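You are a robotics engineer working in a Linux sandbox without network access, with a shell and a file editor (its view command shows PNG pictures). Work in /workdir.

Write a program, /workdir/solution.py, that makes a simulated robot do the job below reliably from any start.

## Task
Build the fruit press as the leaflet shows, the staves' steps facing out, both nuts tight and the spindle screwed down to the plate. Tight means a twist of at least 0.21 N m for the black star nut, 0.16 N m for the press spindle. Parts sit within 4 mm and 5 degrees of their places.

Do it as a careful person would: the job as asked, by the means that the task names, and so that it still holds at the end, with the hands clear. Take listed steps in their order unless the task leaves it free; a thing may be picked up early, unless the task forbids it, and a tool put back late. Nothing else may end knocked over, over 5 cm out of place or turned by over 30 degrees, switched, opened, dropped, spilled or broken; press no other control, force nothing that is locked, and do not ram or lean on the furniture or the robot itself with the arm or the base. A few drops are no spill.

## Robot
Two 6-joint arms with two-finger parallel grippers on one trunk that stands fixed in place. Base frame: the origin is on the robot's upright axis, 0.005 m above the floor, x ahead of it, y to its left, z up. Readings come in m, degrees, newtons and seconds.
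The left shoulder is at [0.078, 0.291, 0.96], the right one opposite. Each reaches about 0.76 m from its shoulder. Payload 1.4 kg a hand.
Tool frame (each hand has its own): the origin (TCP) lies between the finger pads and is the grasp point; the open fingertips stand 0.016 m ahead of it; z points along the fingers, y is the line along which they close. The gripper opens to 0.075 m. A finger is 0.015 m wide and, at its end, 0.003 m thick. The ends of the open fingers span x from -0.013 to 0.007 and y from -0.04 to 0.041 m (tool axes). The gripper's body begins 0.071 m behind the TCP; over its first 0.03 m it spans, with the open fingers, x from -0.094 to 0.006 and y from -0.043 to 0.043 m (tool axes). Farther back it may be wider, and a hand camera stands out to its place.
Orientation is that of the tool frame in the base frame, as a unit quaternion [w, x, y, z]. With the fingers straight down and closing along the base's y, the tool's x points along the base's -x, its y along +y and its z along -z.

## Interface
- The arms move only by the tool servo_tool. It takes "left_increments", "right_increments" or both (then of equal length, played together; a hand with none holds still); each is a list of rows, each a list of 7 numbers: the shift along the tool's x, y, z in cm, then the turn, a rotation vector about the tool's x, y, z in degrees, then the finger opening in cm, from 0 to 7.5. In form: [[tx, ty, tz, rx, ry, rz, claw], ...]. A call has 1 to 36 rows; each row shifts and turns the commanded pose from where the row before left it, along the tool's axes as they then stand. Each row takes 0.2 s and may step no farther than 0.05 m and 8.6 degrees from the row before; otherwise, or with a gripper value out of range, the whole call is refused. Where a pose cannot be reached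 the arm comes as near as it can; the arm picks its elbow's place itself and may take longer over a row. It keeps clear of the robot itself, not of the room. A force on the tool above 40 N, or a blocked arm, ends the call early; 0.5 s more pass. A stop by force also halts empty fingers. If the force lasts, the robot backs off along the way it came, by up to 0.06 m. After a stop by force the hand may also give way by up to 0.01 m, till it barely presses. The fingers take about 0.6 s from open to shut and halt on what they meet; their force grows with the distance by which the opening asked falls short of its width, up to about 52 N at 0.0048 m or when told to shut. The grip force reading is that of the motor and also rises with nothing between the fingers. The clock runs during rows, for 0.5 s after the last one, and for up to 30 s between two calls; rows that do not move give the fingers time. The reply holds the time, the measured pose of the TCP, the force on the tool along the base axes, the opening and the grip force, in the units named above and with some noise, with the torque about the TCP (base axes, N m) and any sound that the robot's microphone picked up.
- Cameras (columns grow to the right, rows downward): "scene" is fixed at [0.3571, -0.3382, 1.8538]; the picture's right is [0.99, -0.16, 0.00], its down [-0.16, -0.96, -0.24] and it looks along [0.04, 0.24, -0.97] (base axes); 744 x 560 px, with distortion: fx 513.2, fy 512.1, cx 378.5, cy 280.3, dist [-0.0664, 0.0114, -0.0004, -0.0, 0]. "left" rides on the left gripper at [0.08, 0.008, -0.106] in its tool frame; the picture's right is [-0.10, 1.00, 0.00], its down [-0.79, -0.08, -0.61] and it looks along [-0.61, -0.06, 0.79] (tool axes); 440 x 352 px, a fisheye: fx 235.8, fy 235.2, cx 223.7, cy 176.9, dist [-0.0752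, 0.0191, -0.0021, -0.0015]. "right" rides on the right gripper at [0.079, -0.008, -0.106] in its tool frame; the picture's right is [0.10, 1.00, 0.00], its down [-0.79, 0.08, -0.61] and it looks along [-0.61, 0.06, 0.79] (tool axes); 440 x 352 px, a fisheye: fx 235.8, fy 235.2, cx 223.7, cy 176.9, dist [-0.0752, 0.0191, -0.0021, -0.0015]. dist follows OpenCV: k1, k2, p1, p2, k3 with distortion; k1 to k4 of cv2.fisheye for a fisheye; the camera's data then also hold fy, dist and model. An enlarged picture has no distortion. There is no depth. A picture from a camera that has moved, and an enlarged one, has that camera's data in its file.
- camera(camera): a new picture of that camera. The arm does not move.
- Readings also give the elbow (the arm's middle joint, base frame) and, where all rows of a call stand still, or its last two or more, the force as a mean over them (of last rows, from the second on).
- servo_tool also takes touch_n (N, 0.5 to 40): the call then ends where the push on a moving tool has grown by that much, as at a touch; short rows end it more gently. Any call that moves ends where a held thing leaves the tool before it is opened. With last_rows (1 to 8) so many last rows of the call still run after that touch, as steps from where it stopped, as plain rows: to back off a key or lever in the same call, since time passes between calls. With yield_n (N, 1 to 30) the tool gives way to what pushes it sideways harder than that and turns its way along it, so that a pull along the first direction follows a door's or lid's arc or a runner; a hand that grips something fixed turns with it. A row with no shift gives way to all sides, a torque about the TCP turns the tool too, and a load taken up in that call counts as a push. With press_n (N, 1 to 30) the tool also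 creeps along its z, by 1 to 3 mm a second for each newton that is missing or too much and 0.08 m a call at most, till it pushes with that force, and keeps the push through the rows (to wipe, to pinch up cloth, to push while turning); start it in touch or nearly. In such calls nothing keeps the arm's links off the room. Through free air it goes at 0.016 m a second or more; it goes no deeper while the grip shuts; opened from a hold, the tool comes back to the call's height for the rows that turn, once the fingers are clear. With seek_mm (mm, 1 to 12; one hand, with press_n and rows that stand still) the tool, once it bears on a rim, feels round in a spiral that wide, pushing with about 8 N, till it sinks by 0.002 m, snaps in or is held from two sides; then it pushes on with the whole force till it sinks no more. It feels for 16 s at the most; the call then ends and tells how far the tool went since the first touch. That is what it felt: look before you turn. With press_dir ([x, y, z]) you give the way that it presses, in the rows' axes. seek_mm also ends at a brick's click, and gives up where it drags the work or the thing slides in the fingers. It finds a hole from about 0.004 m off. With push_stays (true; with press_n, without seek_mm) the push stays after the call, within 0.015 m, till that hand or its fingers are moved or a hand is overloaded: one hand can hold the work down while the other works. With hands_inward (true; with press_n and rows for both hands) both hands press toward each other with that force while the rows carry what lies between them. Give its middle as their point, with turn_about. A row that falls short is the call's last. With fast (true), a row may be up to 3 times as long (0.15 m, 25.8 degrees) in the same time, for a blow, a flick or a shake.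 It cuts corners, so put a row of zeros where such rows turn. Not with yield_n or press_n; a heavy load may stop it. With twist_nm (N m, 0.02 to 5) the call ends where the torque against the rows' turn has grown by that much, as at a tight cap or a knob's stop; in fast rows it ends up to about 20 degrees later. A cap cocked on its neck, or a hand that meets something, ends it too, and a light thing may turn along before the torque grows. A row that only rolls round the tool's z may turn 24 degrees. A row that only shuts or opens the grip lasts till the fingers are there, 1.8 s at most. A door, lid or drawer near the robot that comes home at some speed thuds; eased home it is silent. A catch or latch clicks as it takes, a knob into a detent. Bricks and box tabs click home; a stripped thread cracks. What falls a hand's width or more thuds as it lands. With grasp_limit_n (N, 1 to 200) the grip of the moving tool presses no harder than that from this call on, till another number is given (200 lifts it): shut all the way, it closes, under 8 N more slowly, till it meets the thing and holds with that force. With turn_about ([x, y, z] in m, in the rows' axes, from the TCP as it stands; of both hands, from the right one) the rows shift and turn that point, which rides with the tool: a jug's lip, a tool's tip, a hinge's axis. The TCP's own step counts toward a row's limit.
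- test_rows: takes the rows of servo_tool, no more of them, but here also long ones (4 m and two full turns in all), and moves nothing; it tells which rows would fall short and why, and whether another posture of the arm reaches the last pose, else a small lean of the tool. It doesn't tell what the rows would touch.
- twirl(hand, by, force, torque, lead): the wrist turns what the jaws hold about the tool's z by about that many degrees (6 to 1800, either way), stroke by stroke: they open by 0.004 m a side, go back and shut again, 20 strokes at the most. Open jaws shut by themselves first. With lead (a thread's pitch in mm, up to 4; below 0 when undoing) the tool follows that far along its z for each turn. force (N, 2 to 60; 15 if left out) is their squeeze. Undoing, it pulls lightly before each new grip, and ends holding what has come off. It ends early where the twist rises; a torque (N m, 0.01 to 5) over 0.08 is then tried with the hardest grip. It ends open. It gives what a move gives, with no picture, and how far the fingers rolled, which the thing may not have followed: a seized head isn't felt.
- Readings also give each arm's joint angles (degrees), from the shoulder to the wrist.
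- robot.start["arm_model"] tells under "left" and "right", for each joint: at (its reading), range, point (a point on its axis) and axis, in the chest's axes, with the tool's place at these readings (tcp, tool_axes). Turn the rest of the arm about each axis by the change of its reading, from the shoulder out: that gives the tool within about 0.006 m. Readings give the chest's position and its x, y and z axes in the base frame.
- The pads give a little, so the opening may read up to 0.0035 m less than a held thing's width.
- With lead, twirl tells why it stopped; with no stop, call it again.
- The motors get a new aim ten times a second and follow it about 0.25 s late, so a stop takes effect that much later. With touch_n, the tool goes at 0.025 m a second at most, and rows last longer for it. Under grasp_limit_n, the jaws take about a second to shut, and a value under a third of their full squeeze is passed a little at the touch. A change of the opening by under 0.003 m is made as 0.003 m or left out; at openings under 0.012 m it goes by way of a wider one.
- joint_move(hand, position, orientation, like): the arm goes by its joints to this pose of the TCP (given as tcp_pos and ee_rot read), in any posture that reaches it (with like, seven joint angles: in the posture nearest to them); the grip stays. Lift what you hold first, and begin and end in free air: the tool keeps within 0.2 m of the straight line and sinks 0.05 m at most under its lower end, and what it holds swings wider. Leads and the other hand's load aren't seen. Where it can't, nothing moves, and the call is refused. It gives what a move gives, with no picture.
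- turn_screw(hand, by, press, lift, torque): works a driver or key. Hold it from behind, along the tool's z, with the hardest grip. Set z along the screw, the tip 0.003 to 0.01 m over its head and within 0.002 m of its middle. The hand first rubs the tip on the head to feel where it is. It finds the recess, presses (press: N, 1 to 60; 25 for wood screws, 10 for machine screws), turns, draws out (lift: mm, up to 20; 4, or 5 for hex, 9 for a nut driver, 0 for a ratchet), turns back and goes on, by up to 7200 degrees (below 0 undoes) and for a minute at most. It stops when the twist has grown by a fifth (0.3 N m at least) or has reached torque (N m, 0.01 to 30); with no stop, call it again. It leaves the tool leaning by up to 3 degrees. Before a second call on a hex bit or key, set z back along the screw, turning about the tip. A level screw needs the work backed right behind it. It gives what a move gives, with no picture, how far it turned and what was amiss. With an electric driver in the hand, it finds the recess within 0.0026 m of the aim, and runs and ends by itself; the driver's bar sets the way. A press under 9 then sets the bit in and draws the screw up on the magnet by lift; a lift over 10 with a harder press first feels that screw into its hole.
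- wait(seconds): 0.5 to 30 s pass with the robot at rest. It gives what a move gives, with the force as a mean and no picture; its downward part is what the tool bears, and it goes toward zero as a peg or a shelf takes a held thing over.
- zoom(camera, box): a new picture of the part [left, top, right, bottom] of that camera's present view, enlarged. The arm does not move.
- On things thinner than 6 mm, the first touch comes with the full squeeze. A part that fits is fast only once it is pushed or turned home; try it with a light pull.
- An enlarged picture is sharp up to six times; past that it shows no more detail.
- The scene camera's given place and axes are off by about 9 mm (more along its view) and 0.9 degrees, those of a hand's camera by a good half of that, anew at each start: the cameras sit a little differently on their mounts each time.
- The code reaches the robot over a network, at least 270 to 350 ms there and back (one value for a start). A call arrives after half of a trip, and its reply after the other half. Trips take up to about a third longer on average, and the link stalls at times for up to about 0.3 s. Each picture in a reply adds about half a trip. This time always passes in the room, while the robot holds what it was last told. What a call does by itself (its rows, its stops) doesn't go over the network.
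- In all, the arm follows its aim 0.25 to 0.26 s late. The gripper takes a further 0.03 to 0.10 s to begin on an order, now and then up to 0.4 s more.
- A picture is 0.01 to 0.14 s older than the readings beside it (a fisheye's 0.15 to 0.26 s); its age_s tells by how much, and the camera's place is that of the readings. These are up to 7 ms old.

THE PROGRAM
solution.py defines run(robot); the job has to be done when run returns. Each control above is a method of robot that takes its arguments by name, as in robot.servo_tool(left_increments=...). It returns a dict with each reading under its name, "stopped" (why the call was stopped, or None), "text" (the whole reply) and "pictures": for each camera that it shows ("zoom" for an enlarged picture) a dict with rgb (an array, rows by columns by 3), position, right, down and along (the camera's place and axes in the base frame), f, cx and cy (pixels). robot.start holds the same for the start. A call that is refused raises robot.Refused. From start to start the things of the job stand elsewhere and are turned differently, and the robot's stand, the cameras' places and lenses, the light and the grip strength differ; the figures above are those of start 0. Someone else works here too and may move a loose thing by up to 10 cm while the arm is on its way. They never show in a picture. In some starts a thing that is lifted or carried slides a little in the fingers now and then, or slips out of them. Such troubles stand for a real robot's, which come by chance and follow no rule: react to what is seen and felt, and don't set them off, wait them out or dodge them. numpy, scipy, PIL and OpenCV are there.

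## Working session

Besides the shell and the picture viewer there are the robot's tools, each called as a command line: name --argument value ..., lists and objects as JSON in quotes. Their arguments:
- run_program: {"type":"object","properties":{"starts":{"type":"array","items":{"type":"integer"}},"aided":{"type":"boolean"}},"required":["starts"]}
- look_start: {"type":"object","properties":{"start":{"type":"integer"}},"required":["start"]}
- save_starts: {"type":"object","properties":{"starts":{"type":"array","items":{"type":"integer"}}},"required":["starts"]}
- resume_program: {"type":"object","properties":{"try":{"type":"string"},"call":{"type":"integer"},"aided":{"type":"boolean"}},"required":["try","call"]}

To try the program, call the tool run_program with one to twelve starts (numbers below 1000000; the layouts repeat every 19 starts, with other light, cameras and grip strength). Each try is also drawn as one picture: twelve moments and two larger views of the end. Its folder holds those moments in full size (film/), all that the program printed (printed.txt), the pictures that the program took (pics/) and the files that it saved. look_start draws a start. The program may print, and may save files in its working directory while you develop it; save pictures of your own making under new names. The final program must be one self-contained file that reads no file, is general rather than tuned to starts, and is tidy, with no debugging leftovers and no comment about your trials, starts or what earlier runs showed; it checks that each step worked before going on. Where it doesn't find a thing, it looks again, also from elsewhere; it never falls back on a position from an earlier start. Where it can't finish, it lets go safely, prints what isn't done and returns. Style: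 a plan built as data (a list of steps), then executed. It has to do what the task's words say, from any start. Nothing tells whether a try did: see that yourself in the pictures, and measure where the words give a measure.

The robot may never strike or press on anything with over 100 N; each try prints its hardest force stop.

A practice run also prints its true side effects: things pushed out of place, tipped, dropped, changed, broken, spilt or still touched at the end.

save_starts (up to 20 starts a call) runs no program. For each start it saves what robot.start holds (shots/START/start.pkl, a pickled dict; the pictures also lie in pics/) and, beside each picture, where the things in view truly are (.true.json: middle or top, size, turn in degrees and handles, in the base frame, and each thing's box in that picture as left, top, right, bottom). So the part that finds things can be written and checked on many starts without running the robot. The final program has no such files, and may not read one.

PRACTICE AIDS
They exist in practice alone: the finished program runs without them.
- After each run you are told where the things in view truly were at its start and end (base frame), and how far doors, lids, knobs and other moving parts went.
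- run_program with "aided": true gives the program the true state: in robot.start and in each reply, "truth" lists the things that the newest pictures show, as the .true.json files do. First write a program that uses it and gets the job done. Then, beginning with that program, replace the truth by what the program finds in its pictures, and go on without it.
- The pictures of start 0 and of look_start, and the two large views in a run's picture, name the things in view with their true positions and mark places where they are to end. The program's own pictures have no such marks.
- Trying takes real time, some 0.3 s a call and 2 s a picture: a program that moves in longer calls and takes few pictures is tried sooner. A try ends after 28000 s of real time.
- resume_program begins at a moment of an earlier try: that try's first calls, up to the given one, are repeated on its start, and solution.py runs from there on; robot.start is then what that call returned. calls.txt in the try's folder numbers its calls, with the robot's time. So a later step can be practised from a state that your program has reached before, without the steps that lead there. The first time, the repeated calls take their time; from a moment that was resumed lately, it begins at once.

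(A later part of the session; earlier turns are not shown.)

```bash
cd /workdir && cat dev/lib.py dev/k0.py dev/fitbase2.py mt.py tab.py solution.py
```

```text
import sys,os,pickle,json,time,glob
LAST={}
def DEBUG_FIT(views,found): LAST['f']=found; LAST['v']=views
for _f in sorted(glob.glob('/workdir/src/[a-y]_*.py')): exec(compile(open(_f).read(),_f,'exec'))
def overlay(view,found=None,sc=2,bodies=None):
    im=cv2.resize(view.rgb[:,:,::-1],None,fx=sc,fy=sc,interpolation=cv2.INTER_CUBIC)
    if bodies is not None:
        R=Rendering(view,bodies); found=[(Edges(R,b,4,900),0) for b in bodies]
    for e,_ in found:
        if e.view is not view or not len(e.points): continue
        l,g,b=e.match(1.5); uv=(view.pixels(l)+.5)*sc-.5
        for p,w in zip(uv,b):
            cv2.circle(im,(int(p[0]*16),int(p[1]*16)),12,(255,255,0) if w>.5 else (255,0,255),-1,cv2.LINE_AA,4)
    return im
def sheet(ims,cols,name):
    H=max(i.shape[0] for i in ims);W=max(i.shape[1] for i in ims);n=-(-len(ims)//cols)
    o=np.zeros((H*n,W*cols,3),np.uint8)
    for k,i in enumerate(ims): o[k//cols*H:k//cols*H+i.shape[0],k%cols*W:k%cols*W+i.shape[1]]=i
    cv2.imwrite(name,o)
def campose(p): 
    R=np.array([p['right'],p['down'],p['along']]).T; u,_,v=np.linalg.svd(R); return pose(p['position'],u@v)
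def tint_of(rgb):
    c=log_colours(rgb,2).reshape(-1,3); m=(c[:,1]<-.05)&(c[:,2]>.04)&(c[:,2]-c[:,1]>.17)&(c[:,0]>4.2)
    return np.median(c[m],0)-[0,-.16,.19]
def shape_fit(make,D,names,bodies,views,free,scenery=(),widths=(8,5,3,2,2,2),sig=3.,most=700,extra=()):
    """joint fit of shape parameters (mm) and frames"""
    frames=list(free); first=[f.local.copy() for f in frames]; D0=dict(D); n=6*len(frames)
    for w in widths:
      for it in range(2):
        mesh=make(D)
        for b in bodies: b.mesh=mesh
        dV=[]
        for k in names:
            E=dict(D);E[k]+=.01;dV.append((make(E).points-mesh.points)/.01)
        dV=np.array(dV)
        H=np.zeros((n+len(names),)*2);g=np.zeros(len(H))
        pr=np.r_[np.concatenate([1/(np.array(free[f])**2+1e-12) for f in frames]),np.full(len(names),1/sig**2)]
        H+=np.diag(pr); g-=pr*np.r_[np.concatenate([twist(inv(T)@f.local) for T,f in zip(first,frames)]),[D[k]-D0[k] for k in names]]
        found=[]
        A=mesh.points[mesh.edges[:,0]];B=mesh.points[mesh.edges[:,1]]-A
        for v in views:
            R=Rendering(v,list(dict.fromkeys([*bodies,*extra,*scenery,*getattr(v,'scenery',[])])) if not hasattr(v,'only') else v.only)
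            for b in [*bodies,*extra]:
                if b not in R.placed: continue
                e=Edges(R,b,int(w*1.3)+3,most)
                if not len(e.points): continue
                found.append((e,w)); s=max(.9,w*.5)
                l,gap,bel=e.match(s); J=edge_jacobian(e,l,frames)
                if b in bodies:
                    force=edge_jacobian(e,l,[b])[:,:3]
                    d=e.points[:,None]-A; t=np.clip((d*B).sum(2)/((B*B).sum(1)+1e-15),0,1); k=norm(d-t[...,None]*B,axis=2).argmin(1); t=t[np.arange(len(k)),k]
                    dp=dV[:,mesh.edges[k,0]]*(1-t)[:,None]+dV[:,mesh.edges[k,1]]*t[:,None]
                    J=np.c_[J,(dp*force).sum(2).T]
                else: J=np.c_[J,np.zeros((len(J),len(names)))]
                wt=bel*e.worth/s**2/3
                H+=J.T@(J*wt[:,None]);g+=J.T@(wt*gap)
        x=np.linalg.solve(H,g)*1.2
        for f,s in zip(frames,x[:n].reshape(-1,6)): f.local=f.local@pose(s[:3],s[3:])
        for k,s in zip(names,x[n:]): D[k]+=s
    sd=np.sqrt(np.diag(inv(H)))[n:]
    print(' '.join(f'{k}={D[k]:.2f}({s:.2f})' for k,s in zip(names,sd)))
    print('q',np.round([ (lambda a:a[0]/a[1])(np.sum([e.agreement() for e,_ in found if e.view is v]+[(0,1e-9)],0)) for v in views],2))
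    return found
import numpy as np, pickle, time, sys, os
from scipy.spatial.transform import Rotation as Rot
def rv(v): return Rot.from_rotvec(v).as_matrix()
def lg(R): return Rot.from_matrix(R).as_rotvec()
def T_(R,p):
    T=np.eye(4);T[:3,:3]=R;T[:3,3]=p;return T
def pose(r,h):
    q=r[h+'_ee_rot']; return T_(Rot.from_quat([q[1],q[2],q[3],q[0]]).as_matrix(),r[h+'_tcp_pos'])
def quat(T):
    q=Rot.from_matrix(T[:3,:3]).as_quat(); return [float(q[3]),*map(float,q[:3])]
def fk(m,q,chest):
    T=np.eye(4)
    for a,p,ax,qq in zip(m['at'],m['point'],m['axis'],q):
        ax=np.array(ax); n=np.linalg.norm(ax)
        if n<.5: continue
        R=rv(ax/n*np.radians(qq-a)); T=T@T_(R,np.array(p)-R@p)
    return chest@T@T_(np.array(m['tool_axes']).T,m['tcp'])
def tool(p,head=0,tilt=0,roll=0):
    R=rv([0,0,np.radians(head)])@rv([0,-np.radians(tilt),0])@np.diag([-1.,1,-1])@rv([0,0,np.radians(roll)])
    return T_(R,p)
def rows(A,B,w,step=.03,ang=7):
    D=np.linalg.inv(A)@B
    n=int(max(1,np.ceil(np.linalg.norm(D[:3,3])/step),np.ceil(np.degrees(np.linalg.norm(lg(D[:3,:3])))/ang)))
    out=[];P=A
    for i in range(1,n+1):
        Q=A@T_(rv(lg(D[:3,:3])*i/n),D[:3,3]*i/n)
        d=np.linalg.inv(P)@Q;P=Q
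        out.append([*map(float,d[:3,3]*100),*map(float,np.degrees(lg(d[:3,:3]))),w])
    return out
def proj(c,P):
    P=np.atleast_2d(P)-np.array(c['position']); X=P@np.array([c['right'],c['down'],c['along']]).T
    x,y=X[:,0]/X[:,2],X[:,1]/X[:,2]; r=np.hypot(x,y)+1e-9; k=c.get('dist')
    s=1
    if c.get('model')=='fisheye':
        t=np.arctan(r); s=t*(1+k[0]*t**2+k[1]*t**4+k[2]*t**6+k[3]*t**8)/r
    elif k is not None: s=1+k[0]*r**2+k[1]*r**4
    return np.c_[c['f']*x*s+c['cx'],c.get('fy',c['f'])*y*s+c['cy']]
class Bot:
    def __init__(s,robot):
        s.robot=robot; s.r=robot.start; s.C={h:pose(s.r,h) for h in ('left','right')}; s.w={'left':7.5,'right':7.5}; s.log=[]
        s.chest=T_(np.array(s.r['chest axes']).T,s.r['chest position'])
        s.mount={}
        for h in s.C:
            c=s.r['pictures'][h]; s.mount[h]=np.linalg.inv(s.C[h])@T_(np.array([c['right'],c['down'],c['along']]).T,c['position'])
    def go(s,h,G,w=None,settle=3,step=.03,ang=6,**k):
        if w is not None: s.w[h]=w
        R=rows(s.C[h],G,s.w[h],step,ang)+[[0,0,0,0,0,0,s.w[h]]]*settle
        for i in range(0,len(R),36):
            s.r=s.robot.servo_tool(**{h+'_increments':R[i:i+36]},**k)
        s.C[h]=G; s.show(h); return s.r
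    def show(s,h):
        r=s.r;P=pose(r,h);C=s.C[h]
        print(h,r['time_s'],np.round(P[:3,3],4),'err',np.round((P-C)[:3,3]*1e3,1),np.round(np.degrees(lg(P[:3,:3]@C[:3,:3].T)),1),r[h+'_joint angles'],r[h+'_contact_force'],r[h+'_torque'],r[h+'_width'],r[h+'_grasp_force'],r['stopped'],[l for l in r['text'].split('\n') if not l.startswith(('left_','right_','chest','time_s')) and 'joints allow' not in l])
    def cam(s,h):
        c=dict(s.robot.start['pictures'][h])
        if h!='scene':
            T=pose(s.r,h)@s.mount[h]; c.update(position=T[:3,3],right=T[:3,0],down=T[:3,1],along=T[:3,2])
        return c
    def look(s,h,p,rad,tag=''):
        c=s.cam(h); d=np.array(p)-c['position']; d/=np.linalg.norm(d); u=np.cross(d,c['down']);u/=np.linalg.norm(u);v=np.cross(d,u)
        uv=proj(c,[np.array(p)+rad*a for a in (u,-u,v,-v)]); H,W=c['rgb'].shape[:2]
        box=[max(0,uv[:,0].min()),max(0,uv[:,1].min()),min(W,uv[:,0].max()),min(H,uv[:,1].max())]
        return s.zoom(h,box,tag)
    def zoom(s,h,box,tag=''):
        try: pic=s.robot.zoom(camera=h,box=[int(b) for b in box])['pictures']['zoom']
        except s.robot.Refused as e: print('refused',tag,box,e); return
        s.log.append(dict(tag=tag,cam=h,pic=pic,box=box,r={k:v for k,v in s.r.items() if k!='pictures'}))
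        import cv2; os.makedirs('o',exist_ok=True); cv2.imwrite(f'o/{len(s.log)-1:03d}_{h}_{tag}.png',pic['rgb'][:,:,::-1])
        return pic
    def save(s): pickle.dump(dict(log=s.log,start=s.robot.start),open('log.pkl','wb'))
exec(open('dev/lib.py').read())
log=pickle.load(open('runs/007_start0/log.pkl','rb'));L=log['log']
D=dict(yb=-30,hb=12,px=102,hs=179,pr=7,tr=3.9,ap=50.3,zo=75,ch=1.5,R1=82,r1=78,z0=53,z1=70,R2=70.3,r2=64.5,z2=74.5,ys=-99,ws=12,wi=9,bx=35.5,bi=30,by0=-127,by1=-80,by2=-85,bz=20,ped=30,wa=.7,wb=5.5,wr=54.5,ch2=1.2,top=207,zf=59)
def make(d):
    globals().update(d); c=1/np.cos(np.pi/8); g=np.degrees(np.arcsin(wi/R1))
    S=[box(-125,125,yb-120,yb+120,0,hb,WOOD),column([(ped,hb),(ped,z0)],RED,24),column([(R1-.05,z0),(R1-.05,zf)],RED,48),
       ring([(r1,z0),(R1,z0),(R1,z1),(r1,z1)],RED,48,arc=(-90+g,270-g)),
       ring([(r2,zf),(R2,zf),(R2,z2),(r2+ch2,z2),(r2,z2-ch2)],RED),
       column([((ap+ch)*c,zf),((ap+ch)*c,zo-ch)],RED,8,phase=.5),column([((ap+ch)*c,zo-ch),(ap*c,zo)],STEEL,8,phase=.5),
       box(-ws,ws,ys,-r1,z0,zf,RED),box(-bx,bx,by2,by1,hb,bz,BLACK)]
    for s in (-1,1):
        S+=[column([(pr,hb),(pr,hs)],STEEL,20,(s*px,0)),column([(tr,hs),(tr,top)],STEEL,16,(s*px,0)),box(s*wi,s*ws,ys,-r1,z0,z1,RED),box(s*bi,s*bx,by0,by1,hb,bz,BLACK)]
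    for k in range(8):
        a=(k+.5)*np.pi/4;R=rot([0,0,a])[:2,:2]
        S.append(prism(np.array([(wr,-wa),(r2+ch2,-wb),(r2+ch2,wb),(wr,wa)])@R.T,zf,z2,RED))
    return Mesh(S)

def table_at(z): return Frame(pose([0,0,z]),None,Mesh([box(200,1000,-800,700,-30,0,TABLE)]))
views=[];free={};bases=[];out=[]
for d in ['runs/007_start0']+sorted(glob.glob('runs/009*')):
    log=pickle.load(open(d+'/log.pkl','rb'));L=log['log'];st=log['start']
    t=[t for t in json.load(open(f"shots/{d.split('start')[1]}/pics/000_scene.true.json"))['things'] if 'base' in t['name']][0]
    B=pose([*t['centre'][:2],t['foot_top_z'][0]],[0,0,t['yaw']*DEG])@pose([0,.03,0])
    base=Frame(B,None,make(D));bases.append(base);tb=table_at(B[2,3])
    groups={}
    for l in L:
        if l['tag'] in('cal','tip','base','tray','bracket'): groups.setdefault((l['cam'],l['r']['time_s']),[]).append(l)
    qs=[]
    for (h,_),g in groups.items():
        tint=tint_of(st['pictures'][h]['rgb']);C0=campose(g[0]['pic']);cam=Frame(C0.copy())
        vs=[View(l['pic'],cam,tint) for l in g]
        best=(0,)
        rng=np.random.default_rng(0)
        for k in range(12):
            cam.local=C0@pose(turn=rng.normal(0,.04 if h!='scene' else .012,3)*(k>0))
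            f=fit(vs[:1],[base],{cam:[.015]*3+[.06]*3},[tb],reach=.03)
            if f.quality[base]>best[0]: best=(f.quality[base],cam.local.copy())
            if best[0]>.62: break
        cam.local=best[1];qs.append(round(best[0],2))
        if best[0]>.5:
            for v in vs: v.only=[base,tb]
            views+=vs;free[cam]=[.02]*3+[.05]*3;out.append((d,h,g[0]['r'],C0,cam))
    print(d,np.array(qs))
F=shape_fit(make,D,[k for k in D if k not in('top','wr')],bases,views,free,widths=(5,3,2,2),most=400)
pickle.dump([(d,h,r,C0,c.local) for d,h,r,C0,c in out],open('dev/cal.pkl','wb'))
tips=[v for v in views if v.f>900 and v.size[0]==440][-6:]
sheet([overlay(v,F,1.3) for v in tips],3,'v/a.png')
import sys,cv2,numpy as np,glob,os
# usage: mt.py out cols scale files...
out,cols,sc=sys.argv[1],int(sys.argv[2]),float(sys.argv[3])
ims=[]
for f in sys.argv[4:]:
    im=cv2.imread(f); im=cv2.resize(im,None,fx=sc,fy=sc,interpolation=cv2.INTER_CUBIC if sc>1 else cv2.INTER_AREA)
    cv2.putText(im,os.path.basename(f)[:-4],(3,12),0,.42,(0,255,255),1); ims.append(im)
H=max(i.shape[0] for i in ims);W=max(i.shape[1] for i in ims)
n=-(-len(ims)//cols)
o=np.zeros((H*n,W*cols,3),np.uint8)
for k,i in enumerate(ims): o[k//cols*H:k//cols*H+i.shape[0],k%cols*W:k%cols*W+i.shape[1]]=i
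cv2.imwrite(out,o)
import pickle, numpy as np, cv2, json
def truth(s):
    T={}
    for c in ('scene','left','right'):
        for t in json.load(open(f'shots/{s}/pics/000_{c}.true.json'))['things']:
            T[(t['name'],tuple(t['centre']))]=t
    return list(T.values())
if __name__=='__main__':
  L=np.array([.06,.3]);R=np.array([.06,-.3])
  for s0 in range(19):
   for s in (s0,s0+19)+((45,) if s0==7 else ()):
    d=pickle.load(open(f'shots/{s}/start.pkl','rb'))
    out=[]
    for t in truth(s):
        c=np.array(t['centre'][:2])
        if 'base' in t['name']:
            a=np.radians(t['yaw']); c=c+0.04*np.array([-np.sin(a),np.cos(a)])
            out.append(f"B{t['centre']} {t['yaw']} L{np.linalg.norm(c-L):.2f} R{np.linalg.norm(c-R):.2f}")
        elif s==s0 or t['tilt'] or 'spin' in t['name']:
            l,r=np.linalg.norm(c-L),np.linalg.norm(c-R)
            out.append(t['name'].split()[-1][:3]+(f"L{l:.2f}" if l<r else f"R{r:.2f}")+(f"t{t['tilt']}" if t['tilt'] else '')+(str(t) if 'spin' in t['name'] else ''))
    print(s,np.round(d['pictures']['scene']['position'],2),' '.join(out))
import sys; sys.path.insert(0,'/workdir/dev')
import k0
exec(open('/workdir/dev/lib.py').read())
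def run(robot):
    b=k0.Bot(robot); rng=np.random.default_rng(1)
    t=[t for t in robot.start['truth'] if 'base' in t['name']][0]
    B=pose([*t['centre'][:2],t['foot_top_z'][0]],[0,0,t['yaw']*DEG])@pose([0,.03,0]); ctr=apply(B,[0,-.01,.06])
    park={'left':np.array([60,-20,115,60,0,0])*DEG,'right':np.array([-60,-20,115,60,0,0])*DEG}
    def goq(h,q,w=7.5):
        q0=inverse(h,b.C[h])[0]; n=int(np.abs(q-q0).max()/(3*DEG))+1
        Ts=forward(h,q0+(q-q0)*np.linspace(0,1,n+1)[:,None])
        R=[[*map(float,twist(inv(A)@Bq)*[100,100,100,1/DEG,1/DEG,1/DEG]),w] for A,Bq in zip(Ts,Ts[1:])]+[[0]*6+[w]]*6
        for i in range(0,len(R),36): b.r=robot.servo_tool(**{h+'_increments':R[i:i+36]},fast=True)
        b.C[h]=Ts[-1]
        print(h,np.round(np.sign(q-q0)),np.round((read_joints(b.r,h)-q)/DEG,2),b.r['stopped'])
        b.r['cmd']=q;b.r['from']=q0
    for h in HANDS:
        print(np.round((inverse(h,read_pose(b.r,h))[0]-read_joints(b.r,h))/DEG,2))
        goq(h,park[h])
    b.zoom('scene',[0,0,744,560],'all')
    b.look('scene',ctr,.16,'base')
    b.look('scene',apply(B,[0,0,.12]),.11,'base')
    for t in robot.start['truth']:
        if 'base' not in t['name']: b.look('scene',t['centre'],max(t['size'])*.55+.03,t['name'].replace(' ','_'))
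    for h in HANDS:
        k=0
        while k<18:
            p=np.array([rng.uniform(.3,.62),rng.uniform(-.3,.3),rng.uniform(1.0,1.1)])
            T=pose(p,tool_axes(bearing(ctr-p)+rng.uniform(-1,1),rng.uniform(0,1.),rng.uniform(-1.2,1.2)*(k%2)))
            q,left=inverse(h,T)
            if left<.01 or (q<JOINT_RANGE[0]+.1).any() or (q>JOINT_RANGE[1]-.1).any() or abs(q[4])>1 or abs(q[0])>1: continue
            l=apply(inv(T@b.mount[h]),ctr)
            if l[2]<.15 or abs(l[0]/l[2])>.6 or not -.55<l[1]/l[2]<-.15: continue
            q0=inverse(h,b.C[h])[0]
            if forward(h,q0+(q-q0)*np.linspace(0,1,9)[1:,None])[:,2,3].min()<.99: continue
            k+=1; goq(h,q)
            b.look(h,ctr,.15,'cal')
            if k%6==0:
                for s in (-1,1):
                    tip=apply(B,[s*.102,0,.19]); l=apply(inv(T@b.mount[h]),tip)
                    if abs(l[0]/l[2])<.9 and abs(l[1]/l[2])<.6: b.look(h,tip,.04,'tip')
        goq(h,inverse(h,pose([.42,SHOULDER[h][1],1.03],tool_axes(0,.9)))[0])
        for w in (7.5,4,1.5,0):
            goq(h,inverse(h,b.C[h])[0],w)
            b.zoom(h,[70,100,370,300],'fing')
            b.look(h,apply(read_pose(b.r,h),[0,0,0.]),.022+w*.004,'fing')
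        goq(h,park[h])
    b.save()
```

View /workdir/start0/pics/000_scene.png

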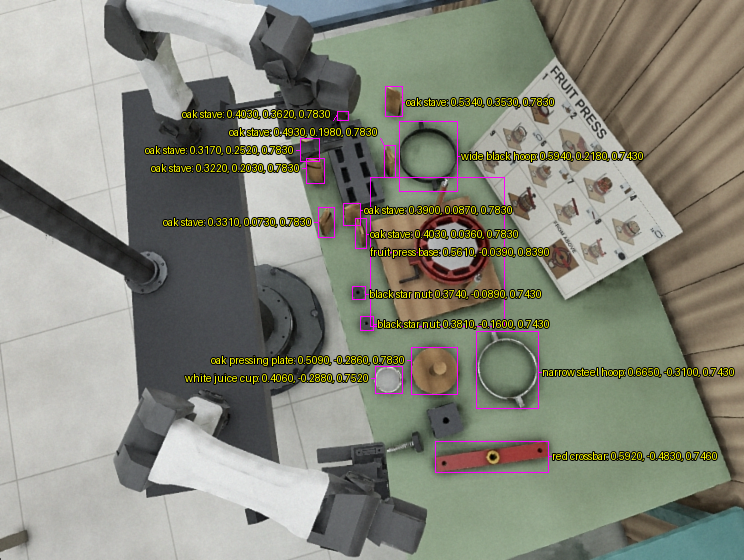

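```bash
cd /workdir && ls runs/007_start0/o runs/009_start0/o | head -200; ls runs/009_start0 runs/009_start0/film v; cat shots/0/pics/000_scene.true.json | head -c 1500
```

```text
runs/007_start0/o:
000_right_wide.png
001_right_base.png
002_right_tray.png
003_right_bracket.png
004_right_wide.png
005_right_base.png
006_right_tray.png
007_right_bracket.png
008_right_wide.png
009_right_base.png
010_right_tray.png
011_right_bracket.png
012_right_wide.png
013_right_base.png
014_right_tray.png
015_right_bracket.png
016_right_wide.png
017_right_base.png
018_right_tray.png
019_right_bracket.png
020_right_wide.png
021_right_base.png
022_right_tray.png
023_right_bracket.png
024_right_wide.png
025_right_base.png
026_right_tray.png
027_right_bracket.png
028_right_wide.png
029_right_cup.png
030_right_plate.png
031_right_nut.png
032_right_bar.png
033_right_hoop.png
034_right_spindle.png
035_right_block.png
036_right_wide.png
037_right_cup.png
038_right_plate.png
039_right_nut.png
040_right_bar.png
041_right_hoop.png
042_right_spindle.png
043_right_block.png
044_right_wide.png
045_right_cup.png
046_right_plate.png
047_right_bar.png
048_right_hoop.png
049_right_spindle.png
050_right_block.png
051_right_wide.png
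052_right_bar.png
053_right_hoop.png
054_left_wide.png
055_left_stave.png
056_left_stave.png
057_left_stave.png
058_left_hoop.png
059_left_wide.png
060_left_stave.png
061_left_stave.png
062_left_stave.png
063_left_hoop.png
064_left_wide.png
065_left_stave.png
066_left_stave.png
067_left_stave.png
068_left_hoop.png
069_left_hand.png
070_left_fingers.png
071_scene_hand.png
072_left_hand.png
073_left_fingers.png
074_scene_hand.png
075_left_hand.png
076_left_fingers.png
077_scene_hand.png
078_left_hand.png
079_left_fingers.png
080_scene_hand.png
081_left_hand.png
082_left_fingers.png
083_scene_hand.png
084_left_hand.png
085_left_fingers.png
086_scene_hand.png

runs/009_start0/o:
000_scene_all.png
001_scene_base.png
002_scene_base.png
003_scene_white_juice_cup.png
004_scene_oak_stave.png
005_scene_oak_stave.png
006_scene_oak_stave.png
007_scene_oak_stave.png
008_scene_oak_stave.png
009_scene_oak_stave.png
010_scene_oak_stave.png
011_scene_oak_stave.png
012_scene_wide_black_hoop.png
013_scene_narrow_steel_hoop.png
014_scene_oak_pressing_plate.png
015_scene_red_crossbar.png
016_scene_black_star_nut.png
017_scene_black_star_nut.png
018_left_cal.png
019_left_cal.png
020_left_cal.png
021_left_cal.png
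022_left_cal.png
023_left_cal.png
024_left_tip.png
025_left_tip.png
026_left_cal.png
027_left_cal.png
028_left_cal.png
029_left_cal.png
030_left_cal.png
031_left_cal.png
032_left_tip.png
033_left_tip.png
034_left_cal.png
035_left_cal.png
036_left_cal.png
037_left_cal.png
038_left_cal.png
039_left_cal.png
040_left_tip.png
041_left_tip.png
042_left_fing.png
043_left_fing.png
044_left_fing.png
045_left_fing.png
046_left_fing.png
047_left_fing.png
048_left_fing.png
049_left_fing.png
050_right_cal.png
051_right_cal.png
052_right_cal.png
053_right_cal.png
054_right_cal.png
055_right_cal.png
056_right_tip.png
057_right_tip.png
058_right_cal.png
059_right_cal.png
060_right_cal.png
061_right_cal.png
062_right_cal.png
063_right_cal.png
064_right_tip.png
065_right_tip.png
066_right_cal.png
067_right_cal.png
068_right_cal.png
069_right_cal.png
070_right_cal.png
071_right_cal.png
072_right_tip.png
073_right_tip.png
074_right_fing.png
075_right_fing.png
076_right_fing.png
077_right_fing.png
078_right_fing.png
079_right_fing.png
080_right_fing.png
081_right_fing.png
runs/009_start0:
calls.txt
film
film.png
log.pkl
o
pics
printed.txt
solution.py

runs/009_start0/film:
00_0s.png
01_18s.png
02_47s.png
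03_63s.png
04_86s.png
05_108s.png
06_130s.png
07_163s.png
08_203s.png
09_229s.png
10_278s.png
11_315s.png

v:
a.png
b.png
c.png
m0.png
m12.png
m16.png
m4.png
m8.png
{"time_s": 0.0, "things": [{"name": "fruit press base", "centre": [0.561, -0.039, 0.839], "size": [0.25, 0.24, 0.207], "yaw": -84.0, "tilt": 0, "foot_top_z": [0.735, 0.942], "box": [370, 177, 504, 326]}, {"name": "white juice cup", "centre": [0.406, -0.288, 0.752], "size": [0.056, 0.056, 0.034], "yaw": 168.0, "tilt": 0, "foot_top_z": [0.735, 0.769], "box": [375, 366, 402, 393]}, {"name": "oak stave", "centre": [0.403, 0.362, 0.783], "size": [0.036, 0.013, 0.095], "yaw": 146.0, "tilt": 0, "foot_top_z": [0.735, 0.83], "box": [337, 111, 348, 120]}, {"name": "oak stave", "centre": [0.39, 0.087, 0.783], "size": [0.036, 0.013, 0.095], "yaw": 12.0, "tilt": 0, "foot_top_z": [0.735, 0.83], "box": [343, 203, 360, 225]}, {"name": "oak stave", "centre": [0.331, 0.073, 0.783], "size": [0.036, 0.013, 0.095], "yaw": -130.0, "tilt": 0, "foot_top_z": [0.735, 0.83], "box": [318, 207, 334, 237]}, {"name": "oak stave", "centre": [0.322, 0.203, 0.783], "size": [0.036, 0.013, 0.095], "yaw": 155.0, "tilt": 0, "foot_top_z": [0.735, 0.83], "box": [306, 158, 324, 183]}, {"name": "oak stave", "centre": [0.534, 0.353, 0.783], "size": [0.036, 0.013, 0.095], "yaw": -41.0, "tilt": 0, "foot_top_z": [0.735, 0.83], "box": [385, 86, 402, 116]}, {"name": "oak stave", "centre": [0.493, 0.198, 0.783], "size": [0.036, 0.013, 0.095], "yaw": 101.0, "tilt": 0, "foot_top_z": [0.735, 0.83], "box": [384, 145, 395, 177]}, {"name": "oak stave", "centre": [0.403, 0.036, 0.783], "size": [0.036, 0.013, 0.095], "yaw": -81.0, 
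```

```bash
cd /workdir && O=runs/007_start0/o; python mt.py v/a.png 4 1.0 $O/029* $O/030* $O/031* $O/032* $O/033* $O/034* $O/035* $O/038* $O/039* $O/042* $O/049* $O/047*; python mt.py v/b.png 4 1.0 $O/055* $O/056* $O/057* $O/058* $O/060* $O/061* $O/063* $O/059* $O/002* $O/006* $O/003* $O/053*
```

```text
(no output)
```

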